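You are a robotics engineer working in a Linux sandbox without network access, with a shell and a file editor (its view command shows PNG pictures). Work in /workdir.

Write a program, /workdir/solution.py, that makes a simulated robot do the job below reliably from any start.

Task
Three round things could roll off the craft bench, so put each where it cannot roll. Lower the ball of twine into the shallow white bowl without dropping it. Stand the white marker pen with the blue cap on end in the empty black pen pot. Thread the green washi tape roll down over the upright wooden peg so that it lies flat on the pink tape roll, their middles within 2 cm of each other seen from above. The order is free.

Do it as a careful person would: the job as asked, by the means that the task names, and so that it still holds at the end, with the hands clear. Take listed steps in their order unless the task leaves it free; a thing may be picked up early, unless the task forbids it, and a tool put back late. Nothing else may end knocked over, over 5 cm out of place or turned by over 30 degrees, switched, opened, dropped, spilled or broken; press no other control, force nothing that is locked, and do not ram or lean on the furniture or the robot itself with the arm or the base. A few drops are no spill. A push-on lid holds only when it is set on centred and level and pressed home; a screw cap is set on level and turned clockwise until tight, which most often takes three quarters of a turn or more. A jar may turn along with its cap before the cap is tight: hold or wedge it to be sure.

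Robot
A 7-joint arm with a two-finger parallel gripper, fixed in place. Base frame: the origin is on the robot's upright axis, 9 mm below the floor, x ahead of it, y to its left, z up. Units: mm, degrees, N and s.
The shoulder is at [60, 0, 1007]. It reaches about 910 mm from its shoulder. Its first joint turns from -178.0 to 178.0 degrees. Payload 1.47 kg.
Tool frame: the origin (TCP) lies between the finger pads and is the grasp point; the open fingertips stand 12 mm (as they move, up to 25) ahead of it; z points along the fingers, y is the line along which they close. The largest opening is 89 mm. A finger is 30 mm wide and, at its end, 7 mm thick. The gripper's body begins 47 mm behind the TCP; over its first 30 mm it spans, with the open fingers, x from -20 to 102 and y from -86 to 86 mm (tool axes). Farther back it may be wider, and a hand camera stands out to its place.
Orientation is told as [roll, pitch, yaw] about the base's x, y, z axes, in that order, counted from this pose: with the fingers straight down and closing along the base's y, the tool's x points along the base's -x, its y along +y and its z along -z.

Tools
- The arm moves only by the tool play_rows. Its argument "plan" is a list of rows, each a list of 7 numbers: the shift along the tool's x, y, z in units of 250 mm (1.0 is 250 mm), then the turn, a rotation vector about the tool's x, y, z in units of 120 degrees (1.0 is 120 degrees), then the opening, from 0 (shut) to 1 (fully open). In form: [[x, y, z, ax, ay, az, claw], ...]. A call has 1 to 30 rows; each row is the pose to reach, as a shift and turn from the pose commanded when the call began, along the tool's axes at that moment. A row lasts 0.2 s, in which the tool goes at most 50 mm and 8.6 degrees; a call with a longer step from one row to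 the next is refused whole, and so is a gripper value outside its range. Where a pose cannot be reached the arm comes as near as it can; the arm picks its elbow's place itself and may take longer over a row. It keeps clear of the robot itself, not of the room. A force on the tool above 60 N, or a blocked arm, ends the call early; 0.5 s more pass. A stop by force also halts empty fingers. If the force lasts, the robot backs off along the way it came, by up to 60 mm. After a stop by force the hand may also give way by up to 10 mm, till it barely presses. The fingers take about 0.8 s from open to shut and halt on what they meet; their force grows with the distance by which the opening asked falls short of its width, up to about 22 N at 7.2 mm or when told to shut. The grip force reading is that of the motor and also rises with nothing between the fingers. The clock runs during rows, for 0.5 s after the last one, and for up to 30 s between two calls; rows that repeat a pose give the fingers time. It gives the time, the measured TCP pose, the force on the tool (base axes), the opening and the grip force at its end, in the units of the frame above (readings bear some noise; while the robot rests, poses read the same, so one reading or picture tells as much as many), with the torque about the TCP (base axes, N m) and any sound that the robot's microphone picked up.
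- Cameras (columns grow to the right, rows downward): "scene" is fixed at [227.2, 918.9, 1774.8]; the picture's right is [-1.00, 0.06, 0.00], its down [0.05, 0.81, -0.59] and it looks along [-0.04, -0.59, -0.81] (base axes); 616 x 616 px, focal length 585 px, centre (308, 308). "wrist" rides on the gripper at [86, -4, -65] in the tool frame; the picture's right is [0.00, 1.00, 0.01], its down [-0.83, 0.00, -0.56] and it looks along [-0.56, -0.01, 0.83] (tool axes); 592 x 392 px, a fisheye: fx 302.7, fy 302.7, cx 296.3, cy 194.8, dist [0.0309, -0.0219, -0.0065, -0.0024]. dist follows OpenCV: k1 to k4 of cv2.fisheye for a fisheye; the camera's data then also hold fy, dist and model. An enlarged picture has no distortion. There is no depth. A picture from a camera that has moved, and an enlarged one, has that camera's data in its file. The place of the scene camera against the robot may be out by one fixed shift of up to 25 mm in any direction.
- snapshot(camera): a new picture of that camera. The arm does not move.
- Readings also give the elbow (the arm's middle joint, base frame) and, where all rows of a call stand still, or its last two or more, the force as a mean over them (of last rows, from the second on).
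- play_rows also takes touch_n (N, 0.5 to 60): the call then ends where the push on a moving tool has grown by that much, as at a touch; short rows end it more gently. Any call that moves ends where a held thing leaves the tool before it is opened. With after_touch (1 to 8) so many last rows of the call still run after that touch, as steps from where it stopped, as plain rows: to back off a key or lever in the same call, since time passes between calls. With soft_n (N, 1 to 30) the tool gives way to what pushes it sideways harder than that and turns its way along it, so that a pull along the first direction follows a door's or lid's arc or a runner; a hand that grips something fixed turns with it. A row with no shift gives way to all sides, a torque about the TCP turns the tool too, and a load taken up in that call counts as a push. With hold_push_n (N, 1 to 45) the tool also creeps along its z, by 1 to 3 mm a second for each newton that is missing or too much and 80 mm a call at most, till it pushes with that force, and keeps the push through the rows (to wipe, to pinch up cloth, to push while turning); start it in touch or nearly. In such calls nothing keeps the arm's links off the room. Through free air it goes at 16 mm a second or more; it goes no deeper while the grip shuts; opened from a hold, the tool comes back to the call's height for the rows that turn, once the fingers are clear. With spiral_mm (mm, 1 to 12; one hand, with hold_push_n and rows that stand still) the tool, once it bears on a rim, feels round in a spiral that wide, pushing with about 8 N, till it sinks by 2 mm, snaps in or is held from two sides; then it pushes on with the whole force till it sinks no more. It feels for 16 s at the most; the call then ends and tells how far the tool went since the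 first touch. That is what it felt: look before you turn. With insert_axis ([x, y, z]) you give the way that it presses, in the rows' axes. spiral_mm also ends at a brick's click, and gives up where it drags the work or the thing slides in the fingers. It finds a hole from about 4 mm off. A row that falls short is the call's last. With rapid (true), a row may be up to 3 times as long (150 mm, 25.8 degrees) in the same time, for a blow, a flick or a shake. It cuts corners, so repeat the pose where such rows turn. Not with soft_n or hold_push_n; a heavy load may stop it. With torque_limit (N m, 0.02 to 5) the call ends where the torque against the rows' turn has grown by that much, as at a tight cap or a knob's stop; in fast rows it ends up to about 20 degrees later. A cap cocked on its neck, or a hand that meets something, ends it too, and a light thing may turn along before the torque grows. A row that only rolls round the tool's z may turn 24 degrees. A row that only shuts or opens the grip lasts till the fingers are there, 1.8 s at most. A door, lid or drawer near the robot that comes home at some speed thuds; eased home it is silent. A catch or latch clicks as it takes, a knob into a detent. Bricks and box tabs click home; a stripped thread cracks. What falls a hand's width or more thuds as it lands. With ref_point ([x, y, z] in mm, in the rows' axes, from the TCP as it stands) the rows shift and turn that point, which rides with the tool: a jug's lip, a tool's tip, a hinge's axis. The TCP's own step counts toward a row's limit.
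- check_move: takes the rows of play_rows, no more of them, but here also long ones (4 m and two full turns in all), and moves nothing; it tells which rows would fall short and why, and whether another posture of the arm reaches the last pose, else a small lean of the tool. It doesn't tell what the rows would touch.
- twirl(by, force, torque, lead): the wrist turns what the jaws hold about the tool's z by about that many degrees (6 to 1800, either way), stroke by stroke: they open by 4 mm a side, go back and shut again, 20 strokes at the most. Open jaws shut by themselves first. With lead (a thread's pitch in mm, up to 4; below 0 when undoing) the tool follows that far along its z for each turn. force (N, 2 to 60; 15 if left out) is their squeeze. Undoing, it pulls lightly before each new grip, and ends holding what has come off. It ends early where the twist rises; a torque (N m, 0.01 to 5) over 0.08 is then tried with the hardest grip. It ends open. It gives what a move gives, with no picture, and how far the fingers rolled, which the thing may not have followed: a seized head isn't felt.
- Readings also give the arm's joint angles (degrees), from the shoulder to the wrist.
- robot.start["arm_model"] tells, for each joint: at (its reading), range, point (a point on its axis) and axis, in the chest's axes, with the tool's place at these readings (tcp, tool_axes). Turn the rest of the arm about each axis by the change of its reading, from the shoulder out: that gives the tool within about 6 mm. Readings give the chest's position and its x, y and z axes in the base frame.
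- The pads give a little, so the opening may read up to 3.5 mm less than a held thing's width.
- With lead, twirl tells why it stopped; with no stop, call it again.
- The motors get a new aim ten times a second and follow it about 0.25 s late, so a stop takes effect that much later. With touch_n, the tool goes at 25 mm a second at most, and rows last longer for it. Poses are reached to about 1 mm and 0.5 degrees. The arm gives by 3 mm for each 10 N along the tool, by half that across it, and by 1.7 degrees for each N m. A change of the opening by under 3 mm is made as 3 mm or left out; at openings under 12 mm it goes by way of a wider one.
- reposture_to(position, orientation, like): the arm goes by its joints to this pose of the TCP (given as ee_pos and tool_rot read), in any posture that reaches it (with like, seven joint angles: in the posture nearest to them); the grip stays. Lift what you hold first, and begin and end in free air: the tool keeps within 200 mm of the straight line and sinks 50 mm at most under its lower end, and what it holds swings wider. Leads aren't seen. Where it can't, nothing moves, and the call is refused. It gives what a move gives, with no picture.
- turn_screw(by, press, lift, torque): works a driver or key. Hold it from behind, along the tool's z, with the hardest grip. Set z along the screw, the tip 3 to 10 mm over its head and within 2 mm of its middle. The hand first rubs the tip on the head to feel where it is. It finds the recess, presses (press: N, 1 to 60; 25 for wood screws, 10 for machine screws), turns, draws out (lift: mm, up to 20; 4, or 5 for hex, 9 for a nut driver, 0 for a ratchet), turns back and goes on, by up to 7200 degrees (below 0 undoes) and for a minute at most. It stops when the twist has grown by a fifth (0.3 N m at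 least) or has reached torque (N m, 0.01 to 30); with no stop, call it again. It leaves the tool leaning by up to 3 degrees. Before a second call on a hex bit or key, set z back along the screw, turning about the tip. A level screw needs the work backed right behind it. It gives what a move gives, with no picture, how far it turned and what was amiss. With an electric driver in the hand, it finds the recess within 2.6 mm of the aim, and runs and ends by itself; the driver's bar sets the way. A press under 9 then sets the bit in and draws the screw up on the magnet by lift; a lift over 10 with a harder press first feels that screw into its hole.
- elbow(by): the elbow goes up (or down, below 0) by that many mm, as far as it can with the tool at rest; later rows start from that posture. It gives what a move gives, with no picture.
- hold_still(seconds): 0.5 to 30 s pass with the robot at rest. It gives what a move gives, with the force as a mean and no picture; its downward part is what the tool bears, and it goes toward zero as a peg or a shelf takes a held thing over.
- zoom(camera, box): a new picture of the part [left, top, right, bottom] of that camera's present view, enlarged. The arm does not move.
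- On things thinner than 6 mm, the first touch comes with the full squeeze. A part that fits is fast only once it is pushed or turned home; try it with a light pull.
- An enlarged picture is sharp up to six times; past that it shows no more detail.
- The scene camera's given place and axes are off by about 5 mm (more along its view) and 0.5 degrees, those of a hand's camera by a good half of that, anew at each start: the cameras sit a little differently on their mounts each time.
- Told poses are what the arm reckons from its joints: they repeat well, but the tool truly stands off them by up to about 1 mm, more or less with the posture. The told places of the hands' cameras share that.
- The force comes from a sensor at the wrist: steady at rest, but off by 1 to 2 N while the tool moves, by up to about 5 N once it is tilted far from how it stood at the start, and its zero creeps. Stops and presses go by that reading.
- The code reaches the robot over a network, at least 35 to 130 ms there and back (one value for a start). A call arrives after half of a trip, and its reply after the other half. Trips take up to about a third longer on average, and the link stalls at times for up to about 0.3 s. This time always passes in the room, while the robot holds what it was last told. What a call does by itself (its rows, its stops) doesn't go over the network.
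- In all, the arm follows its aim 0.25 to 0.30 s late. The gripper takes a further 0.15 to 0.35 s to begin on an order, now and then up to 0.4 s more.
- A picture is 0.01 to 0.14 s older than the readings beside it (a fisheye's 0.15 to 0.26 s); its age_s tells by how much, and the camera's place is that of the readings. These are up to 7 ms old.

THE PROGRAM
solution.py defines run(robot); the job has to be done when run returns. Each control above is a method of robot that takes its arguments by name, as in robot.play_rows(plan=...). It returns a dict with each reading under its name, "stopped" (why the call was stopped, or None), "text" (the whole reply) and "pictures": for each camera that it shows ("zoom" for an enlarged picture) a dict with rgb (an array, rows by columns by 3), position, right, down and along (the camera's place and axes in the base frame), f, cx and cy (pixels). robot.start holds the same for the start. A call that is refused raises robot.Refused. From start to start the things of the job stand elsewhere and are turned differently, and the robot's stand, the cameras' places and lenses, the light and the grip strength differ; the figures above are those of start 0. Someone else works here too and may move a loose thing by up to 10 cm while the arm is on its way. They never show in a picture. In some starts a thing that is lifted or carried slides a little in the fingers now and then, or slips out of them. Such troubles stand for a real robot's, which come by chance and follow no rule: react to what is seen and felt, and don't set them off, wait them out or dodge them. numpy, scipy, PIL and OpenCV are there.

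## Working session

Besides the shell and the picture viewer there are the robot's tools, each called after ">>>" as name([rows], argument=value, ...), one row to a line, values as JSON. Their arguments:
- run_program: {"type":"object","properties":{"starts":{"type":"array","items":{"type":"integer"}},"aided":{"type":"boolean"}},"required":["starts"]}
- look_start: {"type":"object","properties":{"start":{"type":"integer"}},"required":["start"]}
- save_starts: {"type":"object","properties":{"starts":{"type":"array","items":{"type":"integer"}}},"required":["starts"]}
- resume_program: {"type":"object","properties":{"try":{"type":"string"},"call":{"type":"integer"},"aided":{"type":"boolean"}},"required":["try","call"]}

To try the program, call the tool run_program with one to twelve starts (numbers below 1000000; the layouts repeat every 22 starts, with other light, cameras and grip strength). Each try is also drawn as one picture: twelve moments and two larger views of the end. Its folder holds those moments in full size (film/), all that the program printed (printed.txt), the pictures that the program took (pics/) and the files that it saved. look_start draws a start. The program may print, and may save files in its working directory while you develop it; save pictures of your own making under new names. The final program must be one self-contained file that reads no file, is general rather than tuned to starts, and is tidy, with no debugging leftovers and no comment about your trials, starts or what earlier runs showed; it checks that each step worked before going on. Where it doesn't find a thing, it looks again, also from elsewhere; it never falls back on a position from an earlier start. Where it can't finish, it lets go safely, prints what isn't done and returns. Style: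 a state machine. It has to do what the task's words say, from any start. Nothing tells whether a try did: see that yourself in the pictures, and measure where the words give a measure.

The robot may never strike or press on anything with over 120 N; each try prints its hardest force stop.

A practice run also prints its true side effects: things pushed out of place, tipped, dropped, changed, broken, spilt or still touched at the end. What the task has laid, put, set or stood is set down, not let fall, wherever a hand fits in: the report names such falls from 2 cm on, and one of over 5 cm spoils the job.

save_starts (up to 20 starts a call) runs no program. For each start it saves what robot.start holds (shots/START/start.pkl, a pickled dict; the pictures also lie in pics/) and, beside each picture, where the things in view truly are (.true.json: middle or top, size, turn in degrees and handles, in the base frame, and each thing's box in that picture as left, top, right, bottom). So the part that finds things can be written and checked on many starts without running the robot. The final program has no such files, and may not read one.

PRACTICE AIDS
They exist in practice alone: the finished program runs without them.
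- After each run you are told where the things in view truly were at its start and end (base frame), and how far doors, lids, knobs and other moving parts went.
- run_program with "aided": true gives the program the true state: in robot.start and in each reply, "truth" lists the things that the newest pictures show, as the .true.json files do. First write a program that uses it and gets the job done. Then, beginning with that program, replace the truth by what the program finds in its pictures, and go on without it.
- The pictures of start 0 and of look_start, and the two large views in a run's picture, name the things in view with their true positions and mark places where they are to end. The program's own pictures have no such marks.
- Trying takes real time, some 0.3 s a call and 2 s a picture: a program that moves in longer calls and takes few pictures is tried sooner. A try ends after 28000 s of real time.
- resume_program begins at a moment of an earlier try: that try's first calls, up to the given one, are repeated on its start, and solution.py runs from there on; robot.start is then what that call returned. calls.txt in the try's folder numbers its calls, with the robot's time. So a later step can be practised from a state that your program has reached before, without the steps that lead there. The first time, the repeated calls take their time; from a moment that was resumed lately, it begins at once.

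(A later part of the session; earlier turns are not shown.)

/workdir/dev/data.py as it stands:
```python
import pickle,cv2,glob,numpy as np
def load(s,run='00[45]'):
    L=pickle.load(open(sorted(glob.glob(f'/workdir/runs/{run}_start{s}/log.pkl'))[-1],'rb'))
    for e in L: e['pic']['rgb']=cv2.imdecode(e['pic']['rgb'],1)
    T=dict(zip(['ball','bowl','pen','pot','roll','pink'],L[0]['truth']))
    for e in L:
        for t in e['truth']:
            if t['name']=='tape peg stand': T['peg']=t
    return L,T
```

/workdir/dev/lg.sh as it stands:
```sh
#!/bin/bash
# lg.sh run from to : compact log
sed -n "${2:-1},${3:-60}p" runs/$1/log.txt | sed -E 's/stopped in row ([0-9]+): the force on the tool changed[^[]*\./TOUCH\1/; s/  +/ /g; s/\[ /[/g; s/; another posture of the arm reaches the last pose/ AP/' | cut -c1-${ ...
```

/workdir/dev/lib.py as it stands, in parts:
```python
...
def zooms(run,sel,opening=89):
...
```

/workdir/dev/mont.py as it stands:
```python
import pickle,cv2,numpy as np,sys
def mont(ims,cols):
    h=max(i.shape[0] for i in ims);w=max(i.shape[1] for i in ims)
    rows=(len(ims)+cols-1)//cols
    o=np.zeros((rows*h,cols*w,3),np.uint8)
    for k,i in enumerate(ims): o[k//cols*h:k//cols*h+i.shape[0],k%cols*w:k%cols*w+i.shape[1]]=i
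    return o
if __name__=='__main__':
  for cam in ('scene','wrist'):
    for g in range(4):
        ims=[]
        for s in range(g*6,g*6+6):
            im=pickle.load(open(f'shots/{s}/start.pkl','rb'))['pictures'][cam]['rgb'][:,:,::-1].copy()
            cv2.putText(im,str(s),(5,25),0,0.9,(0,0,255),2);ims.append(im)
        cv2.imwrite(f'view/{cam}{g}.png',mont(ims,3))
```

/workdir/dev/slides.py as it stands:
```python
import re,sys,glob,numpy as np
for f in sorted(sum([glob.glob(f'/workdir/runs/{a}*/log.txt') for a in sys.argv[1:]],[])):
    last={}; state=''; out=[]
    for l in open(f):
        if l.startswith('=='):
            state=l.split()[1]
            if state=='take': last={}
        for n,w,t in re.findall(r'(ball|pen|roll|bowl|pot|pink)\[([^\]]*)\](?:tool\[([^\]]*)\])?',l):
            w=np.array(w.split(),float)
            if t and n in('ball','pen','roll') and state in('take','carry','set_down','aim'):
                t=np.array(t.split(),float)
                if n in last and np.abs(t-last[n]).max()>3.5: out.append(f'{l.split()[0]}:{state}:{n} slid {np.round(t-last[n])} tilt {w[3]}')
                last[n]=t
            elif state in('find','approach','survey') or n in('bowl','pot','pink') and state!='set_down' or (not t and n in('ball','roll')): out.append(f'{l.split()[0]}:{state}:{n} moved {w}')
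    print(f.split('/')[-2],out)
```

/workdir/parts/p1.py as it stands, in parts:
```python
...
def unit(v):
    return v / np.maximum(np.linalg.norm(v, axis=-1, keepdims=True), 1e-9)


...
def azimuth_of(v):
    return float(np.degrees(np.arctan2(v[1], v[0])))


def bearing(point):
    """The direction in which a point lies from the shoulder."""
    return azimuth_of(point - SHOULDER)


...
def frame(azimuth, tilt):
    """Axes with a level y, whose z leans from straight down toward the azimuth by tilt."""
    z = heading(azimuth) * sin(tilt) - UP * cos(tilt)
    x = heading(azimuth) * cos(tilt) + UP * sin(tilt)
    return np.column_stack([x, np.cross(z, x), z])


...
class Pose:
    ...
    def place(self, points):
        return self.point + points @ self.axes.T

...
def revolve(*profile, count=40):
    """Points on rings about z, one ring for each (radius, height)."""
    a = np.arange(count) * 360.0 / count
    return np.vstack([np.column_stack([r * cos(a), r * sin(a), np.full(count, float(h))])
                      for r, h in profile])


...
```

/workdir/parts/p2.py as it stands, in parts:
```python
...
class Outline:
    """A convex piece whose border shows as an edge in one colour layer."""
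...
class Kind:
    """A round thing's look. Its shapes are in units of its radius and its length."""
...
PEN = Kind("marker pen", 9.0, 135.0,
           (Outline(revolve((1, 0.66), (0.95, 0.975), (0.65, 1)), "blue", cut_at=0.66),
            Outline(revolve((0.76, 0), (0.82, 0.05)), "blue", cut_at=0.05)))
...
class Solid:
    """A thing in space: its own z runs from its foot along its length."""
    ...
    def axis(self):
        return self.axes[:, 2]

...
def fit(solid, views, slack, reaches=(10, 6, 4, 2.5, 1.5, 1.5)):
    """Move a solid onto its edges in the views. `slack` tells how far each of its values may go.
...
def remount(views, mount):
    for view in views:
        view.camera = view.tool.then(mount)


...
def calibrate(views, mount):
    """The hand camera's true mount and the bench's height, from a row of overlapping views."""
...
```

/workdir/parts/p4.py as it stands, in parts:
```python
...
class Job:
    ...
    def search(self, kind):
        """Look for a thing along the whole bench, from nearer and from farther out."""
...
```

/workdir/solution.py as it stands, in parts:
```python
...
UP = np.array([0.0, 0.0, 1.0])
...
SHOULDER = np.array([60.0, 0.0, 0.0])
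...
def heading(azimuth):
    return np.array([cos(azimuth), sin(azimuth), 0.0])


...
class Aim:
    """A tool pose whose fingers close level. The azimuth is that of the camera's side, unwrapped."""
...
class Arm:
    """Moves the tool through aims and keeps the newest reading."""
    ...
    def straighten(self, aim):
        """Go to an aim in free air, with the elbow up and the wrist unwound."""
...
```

>>> run_program(starts=[14,15,16,17,18,19,20,21], aided=true)

```text
start 14: the program ran to its end; ended at 136 s after 102 calls; force stops 0; side effects: washi is still touched; picture: runs/009_start14/film.png
truly, at the start (base frame, mm): ball of twine middle [654.0, 165.0, 789.0], turned 115.0 degrees; bead dish middle [749.0, 68.0, 774.0], turned -49.0 degrees; marker pen middle [326.0, 356.0, 766.0], turned -38.0 degrees; pen pot middle [206.0, 518.0, 803.0], turned 46.0 degrees; washi tape roll middle [452.0, 313.0, 765.0], turned -78.0 degrees; washi tape roll middle [341.0, 525.0, 777.0], turned -177.0 degrees; tape peg stand middle [346.0, 525.0, 821.0], turned -55.0 degrees
truly, at the end (base frame, mm): ball of twine middle [747.0, 65.0, 796.0], turned 142.0 degrees; bead dish middle [747.0, 66.0, 774.0], turned -52.0 degrees; marker pen middle [326.0, 356.0, 766.0], turned -38.0 degrees; pen pot middle [206.0, 518.0, 803.0], turned 46.0 degrees; washi tape roll middle [442.0, 333.0, 797.0], turned -76.0 degrees; washi tape roll middle [341.0, 525.0, 777.0], turned -177.0 degrees; end of the washi roll middle [620.0, 383.0, 765.0], turned -41.0 degrees; washi tape roll middle [623.0, 408.0, 765.0], turned -41.0 degrees; tape peg stand middle [346.0, 525.0, 821.0], turned -55.0 degrees; blue blending brush middle [708.0, 303.0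, 796.0], turned -81.0 degrees; damask stencil middle [505.0, 593.0, 758.0], turned -58.0 degrees; washi tape strip middle [692.0, 477.0, 775.0], turned -8.0 degrees; acrylic stamping block middle [676.0, 506.0, 766.0], turned -17.0 degrees; red blending brush middle [747.0, 229.0, 796.0], turned 15.0 degrees; washi tape strip middle [704.0, 515.0, 775.0], turned -26.0 degrees; white card middle [417.0, 664.0, 758.0], turned -39.0 degrees
truly, parts that move: folded card front turns from 0 (shut) to 180 (open) degrees: 31 at the start, 31 to 31 on the way, 31 at the end; blue ink pad lid turns from 0 (shut) to 178 (open) degrees: -0 at the start, -0 to -0 on the way, -0 at the end; red ink pad lid turns from 0 (shut) to 178 (open) degrees: -0 at the start, -0 to -0 on the way, -0 at the end
SET_DOWN: the arm didn't get there (it fell short)
SET_DOWN: the arm didn't get there (it fell short)
RECOVER: the arm didn't get there (it fell short)
ball of twine: in its place
green tape roll: NOT DONE
marker pen: NOT DONE

start 15: the program ran to its end; ended at 168 s after 115 calls; force stops 0; side effects: none; picture: runs/009_start15/film.png
truly, at the start (base frame, mm): ball of twine middle [592.0, 225.0, 861.0], turned -11.0 degrees; bead dish middle [525.0, 53.0, 844.0], turned -150.0 degrees; marker pen middle [424.0, 283.0, 835.0], turned -87.0 degrees; pen pot middle [159.0, 640.0, 875.0], turned 54.0 degrees; washi tape roll middle [276.0, 307.0, 834.0], turned -74.0 degrees; washi tape roll middle [384.0, 481.0, 846.0], turned -106.0 degrees; tape peg stand middle [383.0, 479.0, 891.0], turned -45.0 degrees
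truly, at the end (base frame, mm): ball of twine middle [525.0, 54.0, 868.0], turned -27.0 degrees; bead dish middle [525.0, 53.0, 844.0], turned -150.0 degrees; marker pen middle [160.0, 640.0, 898.0], turned 64.0 degrees; pen pot middle [159.0, 640.0, 875.0], turned 54.0 degrees; washi tape roll middle [382.0, 478.0, 862.0], turned -72.0 degrees; washi tape roll middle [384.0, 481.0, 846.0], turned -106.0 degrees; tape peg stand middle [383.0, 479.0, 891.0], turned -45.0 degrees; white card middle [488.0, 621.0, 826.0], turned -48.0 degrees; blue ink pad lid middle [381.0, 823.0, 862.0], turned to -0.0 degrees (shut 0.0, open 178.0); blue ink pad middle [385.0, 823.0, 855.0], turned 89.0 degrees; red ink pad lid middle [385.0, 821.0, 843.0], turned to -0.0 degrees (shut 0.0, open 178.0); red ink pad middle [385.0, 821.0, 833.0], turned 91.0 degrees; damask stencil middle [570.0, 530.0, 826.0], turned -67.0 degrees; stencil blank middle [178.0, 920.0, 826.0], turned -53.0 degrees; tape runner middle [485.0, 871.0, 835.0], turned 98.0 degrees
truly, parts that move: blue ink pad lid turns from 0 (shut) to 178 (open) degrees: -0 at the start, -0 to -0 on the way, -0 at the end; red ink pad lid turns from 0 (shut) to 178 (open) degrees: -0 at the start, -0 to -0 on the way, -0 at the end
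ball of twine: in its place
green tape roll: in its place
marker pen: in its place

start 16: the program ran to its end; ended at 244 s after 169 calls; force stops 0; side effects: none; picture: runs/009_start16/film.png
truly, at the start (base frame, mm): ball of twine middle [473.0, 483.0, 746.0], turned 64.0 degrees; bead dish middle [632.0, 146.0, 732.0], turned 102.0 degrees; marker pen middle [410.0, 356.0, 725.0], turned -172.0 degrees; pen pot middle [128.0, 581.0, 764.0], turned 128.0 degrees; washi tape roll middle [277.0, 503.0, 723.0], turned 21.0 degrees; washi tape roll middle [347.0, 568.0, 734.0], turned -138.0 degrees; red blending brush middle [697.0, 281.0, 752.0], turned -46.0 degrees; end of the washi roll middle [627.0, 418.0, 723.0], turned -41.0 degrees; washi tape roll middle [630.0, 442.0, 723.0], turned -41.0 degrees; blue blending brush middle [741.0, 401.0, 752.0], turned -27.0 degrees
truly, at the end (base frame, mm): ball of twine middle [629.0, 144.0, 753.0], turned -22.0 degrees; bead dish middle [631.0, 147.0, 732.0], turned 102.0 degrees; marker pen middle [127.0, 581.0, 786.0], turned 80.0 degrees; pen pot middle [128.0, 581.0, 764.0], turned 128.0 degrees; washi tape roll middle [345.0, 562.0, 748.0], turned 17.0 degrees; washi tape roll middle [347.0, 568.0, 734.0], turned -138.0 degrees; tape peg stand middle [346.0, 565.0, 775.0], turned -27.0 degrees; stencil blank middle [118.0, 879.0, 716.0], turned -33.0 degrees
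truly, parts that move: folded card front turns from 0 (shut) to 180 (open) degrees: 31 at the start, 31 to 31 on the way, 31 at the end; blue ink pad lid turns from 0 (shut) to 178 (open) degrees: -0 at the start, -0 to -0 on the way, -0 at the end; red ink pad lid turns from 0 (shut) to 178 (open) degrees: -0 at the start, -0 to -0 on the way, -0 at the end
APPROACH: the ball of twine is no longer where it was
SET_DOWN: the marker pen met something on its way down
ball of twine: in its place
green tape roll: in its place
marker pen: in its place

start 17: the program ran to its end; ended at 313 s after 245 calls; force stops 0; side effects: none; picture: runs/009_start17/film.png
truly, at the start (base frame, mm): ball of twine middle [384.0, 380.0, 874.0], turned -40.0 degrees; bead dish middle [797.0, 72.0, 856.0], turned 86.0 degrees; marker pen middle [207.0, 520.0, 845.0], turned -168.0 degrees; pen pot middle [24.0, 730.0, 886.0], turned -20.0 degrees; washi tape roll middle [534.0, 337.0, 844.0], turned 44.0 degrees; washi tape roll middle [328.0, 627.0, 857.0], turned 154.0 degrees
truly, at the end (base frame, mm): ball of twine middle [797.0, 72.0, 881.0], turned -84.0 degrees; bead dish middle [796.0, 71.0, 856.0], turned 86.0 degrees; marker pen middle [21.0, 732.0, 908.0], turned 72.0 degrees; pen pot middle [24.0, 730.0, 886.0], turned -20.0 degrees; washi tape roll middle [330.0, 623.0, 873.0], turned 60.0 degrees; washi tape roll middle [327.0, 628.0, 857.0], turned 154.0 degrees; folded card front middle [1028.0, 187.0, 867.0], turned to 31.0 degrees (shut 0.0, open 180.0); red blending brush middle [734.0, 329.0, 879.0], turned -23.0 degrees; green card middle [897.0, 301.0, 837.0], turned -44.0 degrees; folded card middle [1035.0, 181.0, 837.0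], turned -39.0 degrees; green blending brush middle [789.0, 376.0, 879.0], turned -50.0 degrees; blue blending brush middle [674.0, 390.0, 879.0], turned 4.0 degrees; small card middle [1048.0, 369.0, 837.0], turned 47.0 degrees; gift tag middle [929.0, 445.0, 837.0], turned 43.0 degrees; end of the washi roll middle [649.0, 450.0, 845.0], turned -41.0 degrees
truly, parts that move: blue ink pad lid turns from 0 (shut) to 178 (open) degrees: -0 at the start, -0 to -0 on the way, -0 at the end; red ink pad lid turns from 0 (shut) to 178 (open) degrees: -0 at the start, -0 to -0 on the way, -0 at the end; folded card front turns from 0 (shut) to 180 (open) degrees: 31 at the start, 31 to 31 on the way, 31 at the end
FIND: the arm didn't get there (it fell short)
FIND: the arm didn't get there (it fell short)
FIND: the arm didn't get there (it fell short)
SET_DOWN: the arm didn't get there (it fell short)
CHECK: the arm didn't get there (it fell short)
FIND: the arm didn't get there (it fell short)
CARRY: the white bowl is no longer where it was
RECOVER: the arm didn't get there (it fell short)
ball of twine: NOT DONE
green tape roll: in its place
marker pen: in its place

start 18: the program ran to its end; ended at 172 s after 119 calls; force stops 0; side effects: none; picture: runs/009_start18/film.png
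truly, at the start (base frame, mm): ball of twine middle [474.0, 485.0, 787.0], turned 160.0 degrees; bead dish middle [695.0, 177.0, 772.0], turned -21.0 degrees; marker pen middle [285.0, 493.0, 763.0], turned 81.0 degrees; pen pot middle [-8.0, 815.0, 800.0], turned -71.0 degrees; washi tape roll middle [323.0, 386.0, 762.0], turned 154.0 degrees; washi tape roll middle [282.0, 635.0, 774.0], turned 28.0 degrees
truly, at the end (base frame, mm): ball of twine middle [689.0, 176.0, 793.0], turned 127.0 degrees; bead dish middle [688.0, 176.0, 772.0], turned -21.0 degrees; marker pen middle [-9.0, 817.0, 821.0], turned 81.0 degrees; pen pot middle [-8.0, 815.0, 800.0], turned -71.0 degrees; washi tape roll middle [286.0, 631.0, 788.0], turned 124.0 degrees; washi tape roll middle [282.0, 635.0, 774.0], turned 28.0 degrees; tape peg stand middle [286.0, 632.0, 812.0], turned -49.0 degrees; stencil blank middle [83.0, 954.0, 755.0], turned -86.0 degrees; white card middle [378.0, 766.0, 755.0], turned -38.0 degrees; blue ink pad lid middle [242.0, 1013.0, 789.0], turned to -0.0 degrees (shut 0.0, open 178.0); blue ink pad middle [246.0, 1014.0, 781.0], turned 108.0 degrees; red ink pad lid middle [247.0, 1013.0, 770.0], turned to -0.0 degrees (shut 0.0, open 178.0); red ink pad middle [247.0, 1013.0, 761.0], turned 110.0 degrees; damask stencil middle [468.0, 696.0, 755.0], turned -57.0 degrees; green and white sign middle [430.0, 866.0, 755.0], turned -22.0 degrees
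truly, parts that move: folded card front turns from 0 (shut) to 180 (open) degrees: 31 at the start, 31 to 31 on the way, 31 at the end; blue ink pad lid turns from 0 (shut) to 178 (open) degrees: -0 at the start, -0 to -0 on the way, -0 at the end; red ink pad lid turns from 0 (shut) to 178 (open) degrees: -0 at the start, -0 to -0 on the way, -0 at the end; die press crank turns from 0 (shut) to 360 (open) degrees: 0 at the start, 0 to 0 on the way, 0 at the end; die press cover plate turns from 0 (shut) to 112 (open) degrees: -0 at the start, -0 to -0 on the way, -0 at the end; die press carriage slides from 0 (shut) to 254 (open) mm: 0 at the start, 0 to 0 on the way, 0 at the end
ball of twine: in its place
green tape roll: in its place
marker pen: in its place

start 19: the program ran to its end; ended at 225 s after 189 calls; force stops 0; side effects: none; picture: runs/009_start19/film.png
truly, at the start (base frame, mm): ball of twine middle [548.0, 250.0, 864.0], turned -161.0 degrees; bead dish middle [709.0, 120.0, 846.0], turned 70.0 degrees; marker pen middle [564.0, 448.0, 836.0], turned -43.0 degrees; pen pot middle [307.0, 690.0, 877.0], turned -179.0 degrees; washi tape roll middle [269.0, 498.0, 835.0], turned 20.0 degrees; washi tape roll middle [383.0, 594.0, 848.0], turned -73.0 degrees
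truly, at the end (base frame, mm): ball of twine middle [706.0, 121.0, 871.0], turned 149.0 degrees; bead dish middle [708.0, 121.0, 846.0], turned 70.0 degrees; marker pen middle [564.0, 448.0, 836.0], turned -43.0 degrees; pen pot middle [307.0, 690.0, 877.0], turned -179.0 degrees; washi tape roll middle [386.0, 589.0, 864.0], turned 14.0 degrees; washi tape roll middle [383.0, 594.0, 848.0], turned -73.0 degrees; blue blending brush middle [745.0, 355.0, 868.0], turned -55.0 degrees; end of the washi roll middle [689.0, 410.0, 835.0], turned -44.0 degrees; washi tape roll middle [694.0, 437.0, 835.0], turned -44.0 degrees; red blending brush middle [807.0, 274.0, 868.0], turned 1.0 degrees; washi tape strip middle [772.0, 473.0, 846.0], turned -57.0 degrees; acrylic stamping block middle [783.0, 507.0, 836.0], turned -66.0 degrees; washi tape strip middle [810.0, 491.0, 846.0], turned -75.0 degrees; green blending brush middle [876.0, 392.0, 868.0], turned -42.0 degrees; tape peg stand middle [385.0, 590.0, 894.0], turned -59.0 degrees; damask stencil middle [575.0, 645.0, 827.0], turned -61.0 degrees
truly, parts that move: folded card front turns from 0 (shut) to 180 (open) degrees: 31 at the start, 31 to 31 on the way, 31 at the end; blue ink pad lid turns from 0 (shut) to 178 (open) degrees: -0 at the start, -0 to -0 on the way, -0 at the end; red ink pad lid turns from 0 (shut) to 178 (open) degrees: -0 at the start, -0 to -0 on the way, -0 at the end
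APPROACH: the ball of twine is no longer where it was
APPROACH: no clear way to take the marker pen
APPROACH: no clear way to take the marker pen
APPROACH: no clear way to take the marker pen
APPROACH: no clear way to take the marker pen
APPROACH: no clear way to take the marker pen
APPROACH: no clear way to take the marker pen
APPROACH: no clear way to take the marker pen
ball of twine: in its place
green tape roll: in its place
marker pen: NOT DONE

start 20: the program ran to its end; ended at 392 s after 265 calls; force stops 0; side effects: none; picture: runs/009_start20/film.png
truly, at the start (base frame, mm): ball of twine middle [611.0, 140.0, 751.0], turned -30.0 degrees; bead dish middle [760.0, 26.0, 735.0], turned -76.0 degrees; marker pen middle [460.0, 371.0, 725.0], turned -102.0 degrees; pen pot middle [263.0, 659.0, 760.0], turned -57.0 degrees; washi tape roll middle [568.0, 413.0, 725.0], turned -71.0 degrees; washi tape roll middle [437.0, 537.0, 736.0], turned 30.0 degrees; tape peg stand middle [438.0, 532.0, 778.0], turned -54.0 degrees
truly, at the end (base frame, mm): ball of twine middle [757.0, 28.0, 758.0], turned -43.0 degrees; bead dish middle [758.0, 27.0, 735.0], turned -76.0 degrees; marker pen middle [264.0, 661.0, 779.0], turned 140.0 degrees; pen pot middle [263.0, 659.0, 760.0], turned -57.0 degrees; washi tape roll middle [437.0, 531.0, 750.0], turned -56.0 degrees; washi tape roll middle [437.0, 537.0, 736.0], turned 30.0 degrees; tape peg stand middle [438.0, 532.0, 778.0], turned -54.0 degrees; white card middle [539.0, 658.0, 718.0], turned -45.0 degrees; blue ink pad lid middle [368.0, 837.0, 750.0], turned to -0.0 degrees (shut 0.0, open 178.0); blue ink pad middle [371.0, 835.0, 743.0], turned 53.0 degrees; red ink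 pad lid middle [370.0, 833.0, 733.0], turned to -0.0 degrees (shut 0.0, open 178.0); red ink pad middle [370.0, 833.0, 724.0], turned 56.0 degrees; damask stencil middle [615.0, 582.0, 718.0], turned -64.0 degrees; tape runner middle [487.0, 869.0, 726.0], turned 104.0 degrees; green and white sign middle [631.0, 755.0, 718.0], turned -46.0 degrees; tape runner cover middle [478.0, 913.0, 726.0], turned to 0.0 degrees (shut 0.0, open 150.0)
truly, parts that move: folded card front turns from 0 (shut) to 180 (open) degrees: 31 at the start, 31 to 31 on the way, 31 at the end; blue ink pad lid turns from 0 (shut) to 178 (open) degrees: -0 at the start, -0 to -0 on the way, -0 at the end; red ink pad lid turns from 0 (shut) to 178 (open) degrees: -0 at the start, -0 to -0 on the way, -0 at the end; tape runner roller turns from 0 (shut) to 360 (open) degrees: -0 at the start, -0 to -0 on the way, -0 at the end; tape runner cover turns from 0 (shut) to 150 (open) degrees: 0 at the start, 0 to 0 on the way, 0 at the end
SET_DOWN: the marker pen met something on its way down
SET_DOWN: the marker pen met something on its way down
SET_DOWN: the marker pen met something on its way down
SET_DOWN: the marker pen met something on its way down
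ball of twine: in its place
green tape roll: in its place
marker pen: in its place

start 21: the program ran to its end; ended at 464 s after 313 calls; force stops 0; side effects: none; picture: runs/009_start21/film.png
truly, at the start (base frame, mm): ball of twine middle [394.0, 349.0, 770.0], turned -159.0 degrees; bead dish middle [690.0, 98.0, 755.0], turned -168.0 degrees; marker pen middle [205.0, 449.0, 747.0], turned -144.0 degrees; pen pot middle [76.0, 542.0, 784.0], turned 66.0 degrees; washi tape roll middle [311.0, 394.0, 746.0], turned -32.0 degrees; washi tape roll middle [262.0, 591.0, 757.0], turned 153.0 degrees
truly, at the end (base frame, mm): ball of twine middle [687.0, 103.0, 776.0], turned -178.0 degrees; bead dish middle [688.0, 103.0, 755.0], turned -168.0 degrees; marker pen middle [75.0, 547.0, 805.0], turned 62.0 degrees; pen pot middle [76.0, 547.0, 784.0], turned 66.0 degrees; washi tape roll middle [266.0, 589.0, 771.0], turned -19.0 degrees; washi tape roll middle [262.0, 591.0, 757.0], turned 153.0 degrees; tape peg stand middle [265.0, 589.0, 794.0], turned -27.0 degrees; white card middle [340.0, 732.0, 739.0], turned -37.0 degrees; damask stencil middle [429.0, 665.0, 739.0], turned -56.0 degrees; blue ink pad lid middle [212.0, 853.0, 773.0], turned to -0.0 degrees (shut 0.0, open 178.0); blue ink pad middle [215.0, 850.0, 766.0], turned 51.0 degrees; red ink pad lid middle [214.0, 849.0, 755.0], turned to -0.0 degrees (shut 0.0, open 178.0); red ink pad middle [214.0, 849.0, 745.0], turned 53.0 degrees
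truly, parts that move: folded card front turns from 0 (shut) to 180 (open) degrees: 31 at the start, 31 to 31 on the way, 31 at the end; blue ink pad lid turns from 0 (shut) to 178 (open) degrees: -0 at the start, -0 to -0 on the way, -0 at the end; red ink pad lid turns from 0 (shut) to 178 (open) degrees: -0 at the start, -0 to -0 on the way, -0 at the end
SET_DOWN: the marker pen met something on its way down
SET_DOWN: the marker pen met something on its way down
SET_DOWN: the marker pen met something on its way down
SET_DOWN: the marker pen met something on its way down
SET_DOWN: the marker pen met something on its way down
ball of twine: in its place
green tape roll: in its place
marker pen: in its place
```

```bash
cd /workdir; python3 dev/slides.py 009; for r in 009_start21 009_start20 009_start16; do n=$(grep -n "== set_down marker" runs/$r/log.txt | head -1 | cut -d: -f1); W=200 dev/lg.sh $r $((n-5)) $((n+12)) | grep -v zoom; echo; done
```

```text
009_start14 ['68:carry:roll moved [295. 432. 910.   0.]', '69:carry:roll moved [292. 433. 910.   0.]', '99:carry:roll moved [292. 433. 912.   0.]', '100:carry:roll moved [294. 429. 911.   1.]']
009_start15 []
009_start16 ['22:approach:ball moved [416. 495. 746.   0.]', '24:recover:ball moved [413. 495. 746.   0.]', '54:set_down:ball slid [1. 0. 4.] tilt 3.0']
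009_start17 ['232:take:bowl moved [796.  70. 856.   0.]']
009_start18 ['39:set_down:ball slid [-4.  1. -0.] tilt 0.0']
009_start19 ['25:approach:ball moved [552. 301. 864.   0.]']
009_start20 []
009_start21 ['40:set_down:ball slid [-0. -4. -0.] tilt 0.0']
102 play 2 t143 [71.9 415.8 954.9] F [1. 0.2 -1.2] op 15.7 q [59 -8 27 175 -3 -55 4] pen[71 438 906 90]tool[-36. -1.6 39.8]
 fit measure_load marker pen c[72.7 436.8 912. ] ax[1 2 -100] r8.4 l126.0 s0.72 d [-0.6 0.4 1.4] tool [-31. 0. 36.8]
 fit carry pen pot c[78.2 543.4 783.1] ax[0 0 100] r38.2 l90.6 s0.97 d [1.5 2.1 -0.1] tool [-106.8 2. 185.9]
== set_down marker pen
105 play 8 t145 [77.4 523. 950.1] F [0.9 -0.2 -1.1] op 15.7 q [60 9 29 154 4 -48 -6] pen[77 544 900 89]tool[-36.8 -1.2 39.9]
 fit measure_load marker pen c[78.1 541.8 908.6] ax[0 0 -100] r8.4 l126.0 s0.91 d [-0.2 -1.4 2.3] tool [-29.5 -0.1 34.5]
107 play 3 t147 [76.9 524. 948. ] F [0.8 0. -0.8] op 15.7 q [60 10 29 154 4 -49 -7] pen[76 545 898 89]tool[-36.7 -1.7 39.9]
 fit measure_load marker pen c[77.5 542. 909. ] ax[0 1 -100] r8.4 l126.0 s0.93 d [-0.1 -0.9 2.4] tool [-27.7 -0.2 32.7]
109 play 3 t148 [78.7 525.6 944.7] F [0.6 -0.2 -1.1] op 15.7 q [60 10 29 154 4 -49 -6] pen[78 547 895 89]tool[-36.1 -1.2 40.3]
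 fit measure_load marker pen c[78.7 542.9 907.7] ax[0 1 -100] r8.4 l126.0 s0.95 d [0.1 -0.7 1.8] tool [-26.4 -0.1 31.3]
111 play 19 t153 [78.5 525.9 855.1] F [1. 0. -1.1] op 15.7 q [64 33 25 149 3 -65 -15] stopped in row 19: the force on the tool changed by as much as was asked; the commanded pose now lies on the row's
== recover marker pen
112 play 24 t158 [245.2 476.2 954.1] F [0.1 0.2 0.3] op 15.7 q [-76 -39 122 80 36 101 8] pen[205 448 932 0]tool[-36.1 -0.7 40. ]

99 play 22 t140 [223.7 536.3 917.5] F [0.1 0.3 -0.4] op 14.4 q [23 33 57 145 17 -55 -34] pen[230 557 873 90]tool[-31.5 -0.1 38.1]
 fit measure_load marker pen c[230.1 556.1 878.8] ax[1 0 -100] r7.8 l116.3 s0.50 d [-0.2 -0.3 1.9] tool [-26.2 -0.1 35. ]
 fit carry pen pot c[263.1 660.5 757.9] ax[0 0 100] r34.9 l84.3 s0.98 d [1.1 2.2 -0. ] tool [-90.6 0.7 184.8]
== set_down marker pen
102 play 8 t142 [257. 641.5 911.8] F [0. 0.3 -0.4] op 14.4 q [37 43 49 120 23 -44 -44] pen[263 662 868 89]tool[-30.7 -0.5 37.9]
 fit measure_load marker pen c[263. 659.3 875.7] ax[1 0 -100] r7.8 l116.3 s0.89 d [-0.4 -1.5 2.3] tool [-24.8 0. 32.7]
104 play 3 t144 [256.7 641.8 909.7] F [0.2 0.3 -0.6] op 14.4 q [36 44 49 120 22 -44 -44] pen[262 662 866 89]tool[-30.7 -0.5 37.4]
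 fit measure_load marker pen c[262.1 658.8 875.5] ax[0 1 -100] r7.8 l116.3 s0.96 d [-0.2 -0.8 2.3] tool [-23.1 0.1 30.9]
106 play 3 t145 [258.4 643.9 906.9] F [-0.1 0.2 -0.5] op 14.4 q [37 44 48 119 23 -44 -44] pen[265 664 863 89]tool[-30.6 0.1 37.9]
 fit measure_load marker pen c[264.1 660.2 874.3] ax[1 1 -100] r7.8 l116.3 s0.95 d [-0.3 -0.6 1.7] tool [-21.8 0. 29.7]
108 play 18 t149 [258.7 644. 823.6] F [0.1 0.3 0.7] op 14.4 q [40 57 43 115 13 -51 -43] stopped in row 18: the force on the tool changed by as much as was asked; the commanded pose now lies on the row
== recover marker pen
109 play 24 t155 [468.6 412.8 802.2] F [-0.3 -0.1 0.3] op 14.4 q [62 52 -20 67 3 82 -32] pen[459 370 781 0]tool[-31.3 -0.5 37.4]

116 play 4 t161 [114.4 454.6 943.7] F [-2.2 0.1 -2. ] op 16.3 q [106 -18 -25 152 -173 23 166] pen[116 476 893 91]tool[-38.4 -1.3 39.4]
 fit measure_load marker pen c[116.4 474.8 898.5] ax[1 1 -100] r8.9 l133.0 s0.88 d [-0.2 0.6 0.5] tool [-33.8 -0.5 36.1]
 fit carry pen pot c[128.6 577.8 763.1] ax[0 0 100] r40.0 l96.9 s0.99 d [-0.7 -0.9 -0. ] tool [-118.8 -1.2 183.9]
== set_down marker pen
119 play 8 t164 [125.9 558.1 938.1] F [-2.2 0.1 -2.1] op 16.3 q [175 -45 -93 136 -153 33 114] pen[127 579 887 91]tool[-38.8 -1. 39.3]
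 fit measure_load marker pen c[127.6 576.6 894.3] ax[0 0 -100] r8.9 l133.0 s0.98 d [0.2 -1.3 1.5] tool [-32.9 -0.2 34.4]
121 play 3 t166 [126.2 559.4 936.9] F [-2. 0.3 -1.9] op 16.3 q [175 -50 -92 136 -152 36 109] 
 fit measure_load marker pen c[127.8 577.5 894.3] ax[0 1 -100] r8.9 l133.0 s0.98 d [0. -0.4 1.2] tool [-31.9 -0.1 33.5]
123 play 3 t167 [126.6 559.8 935.6] F [-2.3 0.6 -2. ] op 16.3 q [175 -52 -92 137 -150 38 105] pen[128 581 885 91]tool[-38. -1.5 39.6]
 fit measure_load marker pen c[128.5 577.4 894.1] ax[1 0 -100] r8.9 l133.0 s0.99 d [-0.1 -0.4 1.1] tool [-31.1 -0.2 32.7]
125 play 21 t172 [126.5 560. 837.2] F [-1.7 0.1 -1.5] op 16.3 q [175 -92 -103 138 -167 51 80] stopped in row 21: the force on the tool changed by as much as was asked; the commanded pose now lies on t
== recover marker pen
126 play 24 t178 [448.3 375.9 957.3] F [0.4 0. 0.2] op 16.3 q [175 -72 -80 73 -57 112 65] pen[400 367 933 5]tool[-38.2 -0.9 39.2]
```

```bash
cd /workdir && cat > dev/d2.py <<'E'
exec(open('/workdir/dev/lib.py').read())
import re
ims=[]
for run in ['009_start21','008_start9','007_start0']:
    L=open(f'runs/{run}/log.txt').read().split('\n'); k=-1; sel=[]; on=False
    for i,l in enumerate(L):
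        if re.match(r'\d+\s+zoom',l):
            k+=1
            if 'marker pen c' in L[i+1] and 'fit' in L[i+1]: sel.append(k)
    vs,m=zooms(run,[sel[0],sel[2],sel[4]])
    ims+=[cv2.resize(v.rgb[130:430,146:446,::-1],(450,450)) for v in vs]
cv2.imwrite('view/a.png',np.vstack([np.hstack(ims[i:i+3]) for i in (0,3,6)]))
E
python3 dev/d2.py; cp solution.py dev/sol_v1.py; cat parts/p[123].py > solution.py; cat >> solution.py <<'E'
def run(robot):
    arm=Arm(robot); t=0
    np.set_printoptions(precision=1,suppress=True)
    def go(b,r,z,tw,tilt):
        nonlocal t
        a=Aim(SHOULDER+heading(b)*r+UP*z,b+tw,tilt); q0=np.array(arm.reading['joint angles'])
        try: arm.straighten(a)
        except Hitch as h: print(h); return
        r=arm.reading; q=np.array(r['joint angles']); p=arm.pose
        r2=robot.hold_still(seconds=0.5)
        print('dt %.1f'%(r['time_s']-t),'dq',np.abs(q-q0).max().round(),q,'miss',p.point-a.point,'later',np.array(r2['ee_pos'])-p.point,np.array(r2['joint angles'])-q,r['stopped']); t=r2['time_s']; arm.reading=r2
    go(50,500,1150,0,20); go(52,500,1150,0,20); go(62,500,1150,0,20); go(20,500,1150,0,20); go(20,600,1100,0,20)
    go(40,500,1100,0,-24); go(70,600,1100,0,66); go(50,500,1100,150,-24); go(50,500,1100,0,20); go(50,500,1100,0,66);go(50,500,1100,60,66);go(50,330,1100,0,66)
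    print(arm.reading['text'])
E
```

```text
(no output)
```

View /workdir/view/a.png

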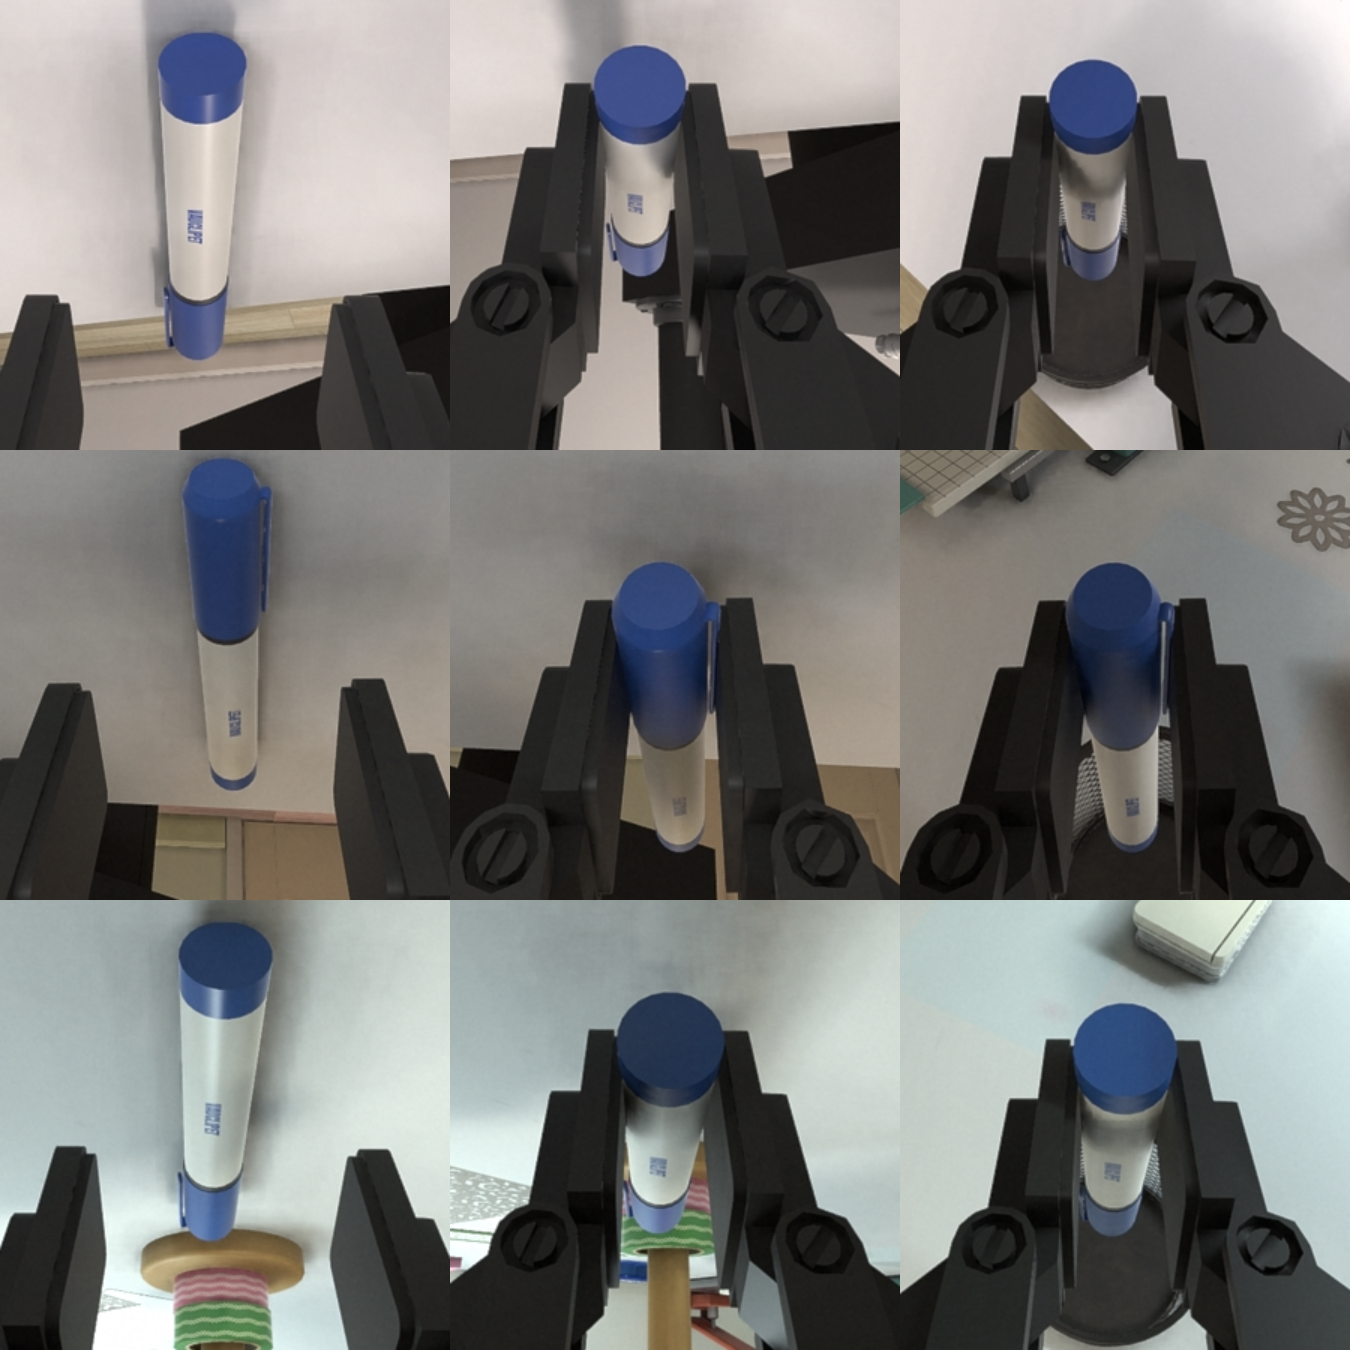

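>>> run_program(starts=[5], aided=true)

```text
start 5: the program ran to its end; ended at 46 s after 24 calls; force stops 0; side effects: none; picture: runs/010_start5/film.png
truly, at the start (base frame, mm): ball of twine middle [476.0, 245.0, 750.0], turned 38.0 degrees; bead dish middle [620.0, 129.0, 736.0], turned -144.0 degrees; marker pen middle [333.0, 367.0, 729.0], turned 2.0 degrees; pen pot middle [8.0, 688.0, 767.0], turned 151.0 degrees; washi tape roll middle [473.0, 367.0, 727.0], turned -51.0 degrees; washi tape roll middle [313.0, 561.0, 738.0], turned -51.0 degrees
truly, at the end (base frame, mm): ball of twine middle [476.0, 245.0, 750.0], turned 38.0 degrees; bead dish middle [620.0, 129.0, 736.0], turned -144.0 degrees; marker pen middle [333.0, 367.0, 729.0], turned 2.0 degrees; pen pot middle [8.0, 688.0, 767.0], turned 151.0 degrees; washi tape roll middle [473.0, 367.0, 727.0], turned -51.0 degrees; washi tape roll middle [313.0, 561.0, 738.0], turned -51.0 degrees
dt 3.5 dq 136.0 [ 47.8 -10.8   1.8 105.2   0.8  65.6  -0.8] miss [ 0.2 -0.4 -0.4] later [0.  0.  0.1] [ 0.   0.   0.   0.   0.   0.  -0.1] None
dt 0.9 dq 1.0 [ 48.6 -10.9   3.  105.2   0.8  65.6  -0.3] miss [-0.3 -0.1 -0.3] later [ 0.2 -0.2  0. ] [ 0.   0.   0.   0.   0.   0.  -0.1] None
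dt 1.8 dq 11.0 [ 59.8 -10.8   1.7 105.2   0.7  65.6  -0.8] miss [ 1.1 -0.6 -0.3] later [0. 0. 0.] [0.  0.  0.  0.  0.  0.  0.1] None
dt 2.5 dq 40.0 [ 19.5 -10.7   0.7 105.    0.   65.8   0.3] miss [-0.4  1.7 -0.1] later [ 0.1 -0.1  0.1] [ 0.   0.  -0.1  0.   0.   0.   0. ] None
dt 1.3 dq 19.0 [19.3  8.4  1.  91.6 -0.3 60.4  0.4] miss [-0.5  1.2 -0.7] later [0.  0.  0.8] [ 0.  -0.2  0.   0.2  0.  -0.3  0. ] None
dt 2.9 dq 63.0 [ 38.1  33.5   3.8  46.8  -1.7 123.5   1. ] miss [ 0.1  0.2 -0.2] later [ 0.2 -0.3  0. ] [ 0.   0.   0.   0.1  0.  -0.1  0. ] None
dt 3.6 dq 141.0 [ 61.   -3.    8.8 134.8  -0.7 -17.6   1. ] miss [-0.1  0.4  0.3] later [ 0.1  0.2 -0.1] [ 0.   0.  -0.1 -0.1  0.   0.   0. ] None
dt 3.6 dq 138.0 [  62.6  -11.5   -6.5  114.4  -17.7   58.5 -137.2] miss [-0.1 -0.  -0.1] later [0.1 0.  0. ] [0. 0. 0. 0. 0. 0. 0.] None
dt 3.6 dq 137.0 [ 51.  -11.7  -1.  114.3  -0.1  57.2   0.1] miss [ 0.1 -0.1 -0.1] later [-0.1  0.   0.1] [ 0.   0.   0.   0.   0.   0.  -0.1] None
dt 2.3 dq 74.0 [ 50.5 -23.   -0.6 153.8  -0.4 -16.7   0.2] miss [0.  0.1 0.2] later [ 0.3  0.2 -0.3] [0.  0.1 0.  0.  0.  0.  0. ] None
dt 3.0 dq 110.0 [  71.7   -8.4  -43.   121.9   66.1   69.9 -110.1] miss [0.4 0.3 0.1] later [-0.4  0.2 -0.1] [0.  0.  0.  0.1 0.  0.  0.1] None
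dt 3.0 dq 110.0 [ 49.9 -79.1   0.2 179.2  -0.1  13.6   0.3] miss [-0.4 -0.5  0. ] later [0.  0.2 0.2] [ 0.1  0.1 -0.1 -0.1  0.1  0.1 -0.1] None
time_s: 45.8
ee_pos: [271.7, 252.5, 1100.2]
tool_rot: [-0.1, 66.2, -130.2]
force: [0.9, 0.0, 0.0]
mean force: [0.73, 0.12, 0.01]
ft_torque: [-0.01, 0.06, 0.09]
opening: 88.9
finger_force: 0.1
joint angles: [50.0, -79.0, 0.1, 179.1, 0.0, 13.7, 0.2]
elbow: [-118.9, -213.0, 1113.9]
chest position: [0.1, 0.2, 1006.9]
chest axes: [[1.0, 0.0, 0.0], [0.0, 1.0, 0.0], [0.0, 0.0, 1.0]]
```

```bash
cd /workdir && cat > dev/d3.py <<'E'
exec(open('/workdir/dev/lib.py').read())
import re
def nums(s): return np.array(s.split(),float)
cases=[]
for f in sorted(glob.glob('runs/00[789]*/log.txt')):
    run=f.split('/')[1]; L=open(f).read().split('\n'); k=-1; first=None; tilts=[]; st=''
    for i,l in enumerate(L):
        if l.startswith('=='): st=l.split()[1]
        m=re.search(r' pen\[([^\]]*)\](?:tool\[([^\]]*)\])?',l)
        if m:
            if st in('set_down','check'): tilts.append(int(nums(m[1])[3]))
            if m[2]: tt=nums(m[2])
        if re.match(r'\d+\s+zoom',l):
            k+=1
            if 'measure_load marker' in L[i+1] and not first:
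                g=re.search(r'ax\[([^\]]*)\] r([\d.]+) l([\d.]+)',L[i+1]); first=(k,tt,unit(nums(g[1])*[1,1,0]),float(g[2]),float(g[3]))
    if not first: continue
    vs,m=zooms(run,slice(0,5)); vs.sort(key=lambda v:bearing(v.tool.point)); mt,_=calibrate(vs,m)
    k,tt,ax,r,l=first; (v,),_=zooms(run,[k],2*r); remount([v],mt)
    s=Solid(PEN,v.tool.place(tt)-ax*l/2,frame(azimuth_of(ax),90),r,l); capup=(v.tool.axes.T@ax)[0]>0
    print(run,'cap up' if capup else 'cap down',tilts[-3:]); v.layers={k:v.layers[k] for k in('free','blue')}; cases.append((capup,v,s))
for plug in [((0.76,0),(0.82,0.05)),((0.86,0),(0.86,0.05)),((0.9,0),(0.9,0.055)),((0.93,0),(0.93,0.055))]:
  for cap in [((1, 0.66), (0.95, 0.975), (0.65, 1)),((1.02, 0.66), (1.02, 0.965), (0.75, 1))]:
    K=Kind('pen',9,135,(Outline(revolve(*cap),'blue',cut_at=.66),Outline(revolve(*plug),'blue',cut_at=plug[1][1])))
    out=[]
    for up in (True,False):
        D=[]
        for c,v,s in cases:
            if c!=up: continue
            r=replace(s,kind=K)
            for _ in range(2): r=fit(r,[v],(6,1,6,1,10,0,0))
            D.append([*(s.axes.T@(r.centre-s.centre)),np.degrees(r.axis[2]),r.score])
        out+=[np.mean(D,0).round(1),np.std(D,0).round(1)[[2,3]]]
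    print(plug[0][0],cap[0][0],*out)
E
python3 dev/d3.py
```

```text
007_start0 cap down [90, 89, 89]
007_start1 cap down [89, 89, 90]
007_start2 cap up [91, 91, 89]
007_start3 cap down [90, 90, 90]
007_start4 cap up [82, 82, 65]
007_start5 cap up [92, 92, 90]
008_start10 cap up [91, 90, 90]
008_start11 cap up [89]
008_start12 cap up [91, 91, 91]
008_start13 cap up [91, 91, 89]
008_start7 cap up [81, 81, 58]
008_start8 cap up [91, 91, 89]
008_start9 cap up [91, 91, 89]
009_start15 cap up [90, 90, 90]
009_start16 cap down [91, 91, 90]
009_start17 cap up [90, 90, 90]
009_start18 cap down [90, 90, 91]
009_start20 cap down [89, 89, 91]
009_start21 cap down [90, 89, 89]
0.76 1 [-0.1 -0.3 -2.  -0.4  0.7] [1.8 1.1] [ 1.2 -0.8 -5.4 -0.2  0.9] [2.1 1.1]
0.76 1.02 [-0.4 -0.3 -3.5 -1.   0.7] [1.6 1.5] [ 0.8 -0.7 -5.  -0.4  0.9] [2.4 1.1]
0.86 1 [-0.2 -0.3 -1.9 -0.3  0.6] [1.7 0.9] [ 0.8 -0.9 -3.2 -0.3  0.9] [1.5 0.9]
0.86 1.02 [-0.6 -0.3 -3.4 -0.8  0.6] [1.6 1.4] [ 0.4 -0.7 -2.7 -0.4  0.9] [1.5 0.9]
0.9 1 [-0.2 -0.3 -1.9 -0.3  0.6] [1.7 0.9] [ 0.4 -0.9 -1.5 -0.2  0.9] [1.1 0.8]
0.9 1.02 [-0.7 -0.4 -3.4 -0.7  0.6] [1.6 1.4] [ 0.1 -0.7 -1.2 -0.3  0.9] [0.9 0.8]
0.93 1 [-0.3 -0.3 -1.9 -0.2  0.6] [1.7 0.9] [ 0.1 -0.9 -0.4 -0.1  0.9] [1.  0.7]
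0.93 1.02 [-0.6 -0.4 -3.4 -0.8  0.6] [1.6 1.5] [-0.2 -0.7 -0.  -0.2  0.9] [0.6 0.8]
```

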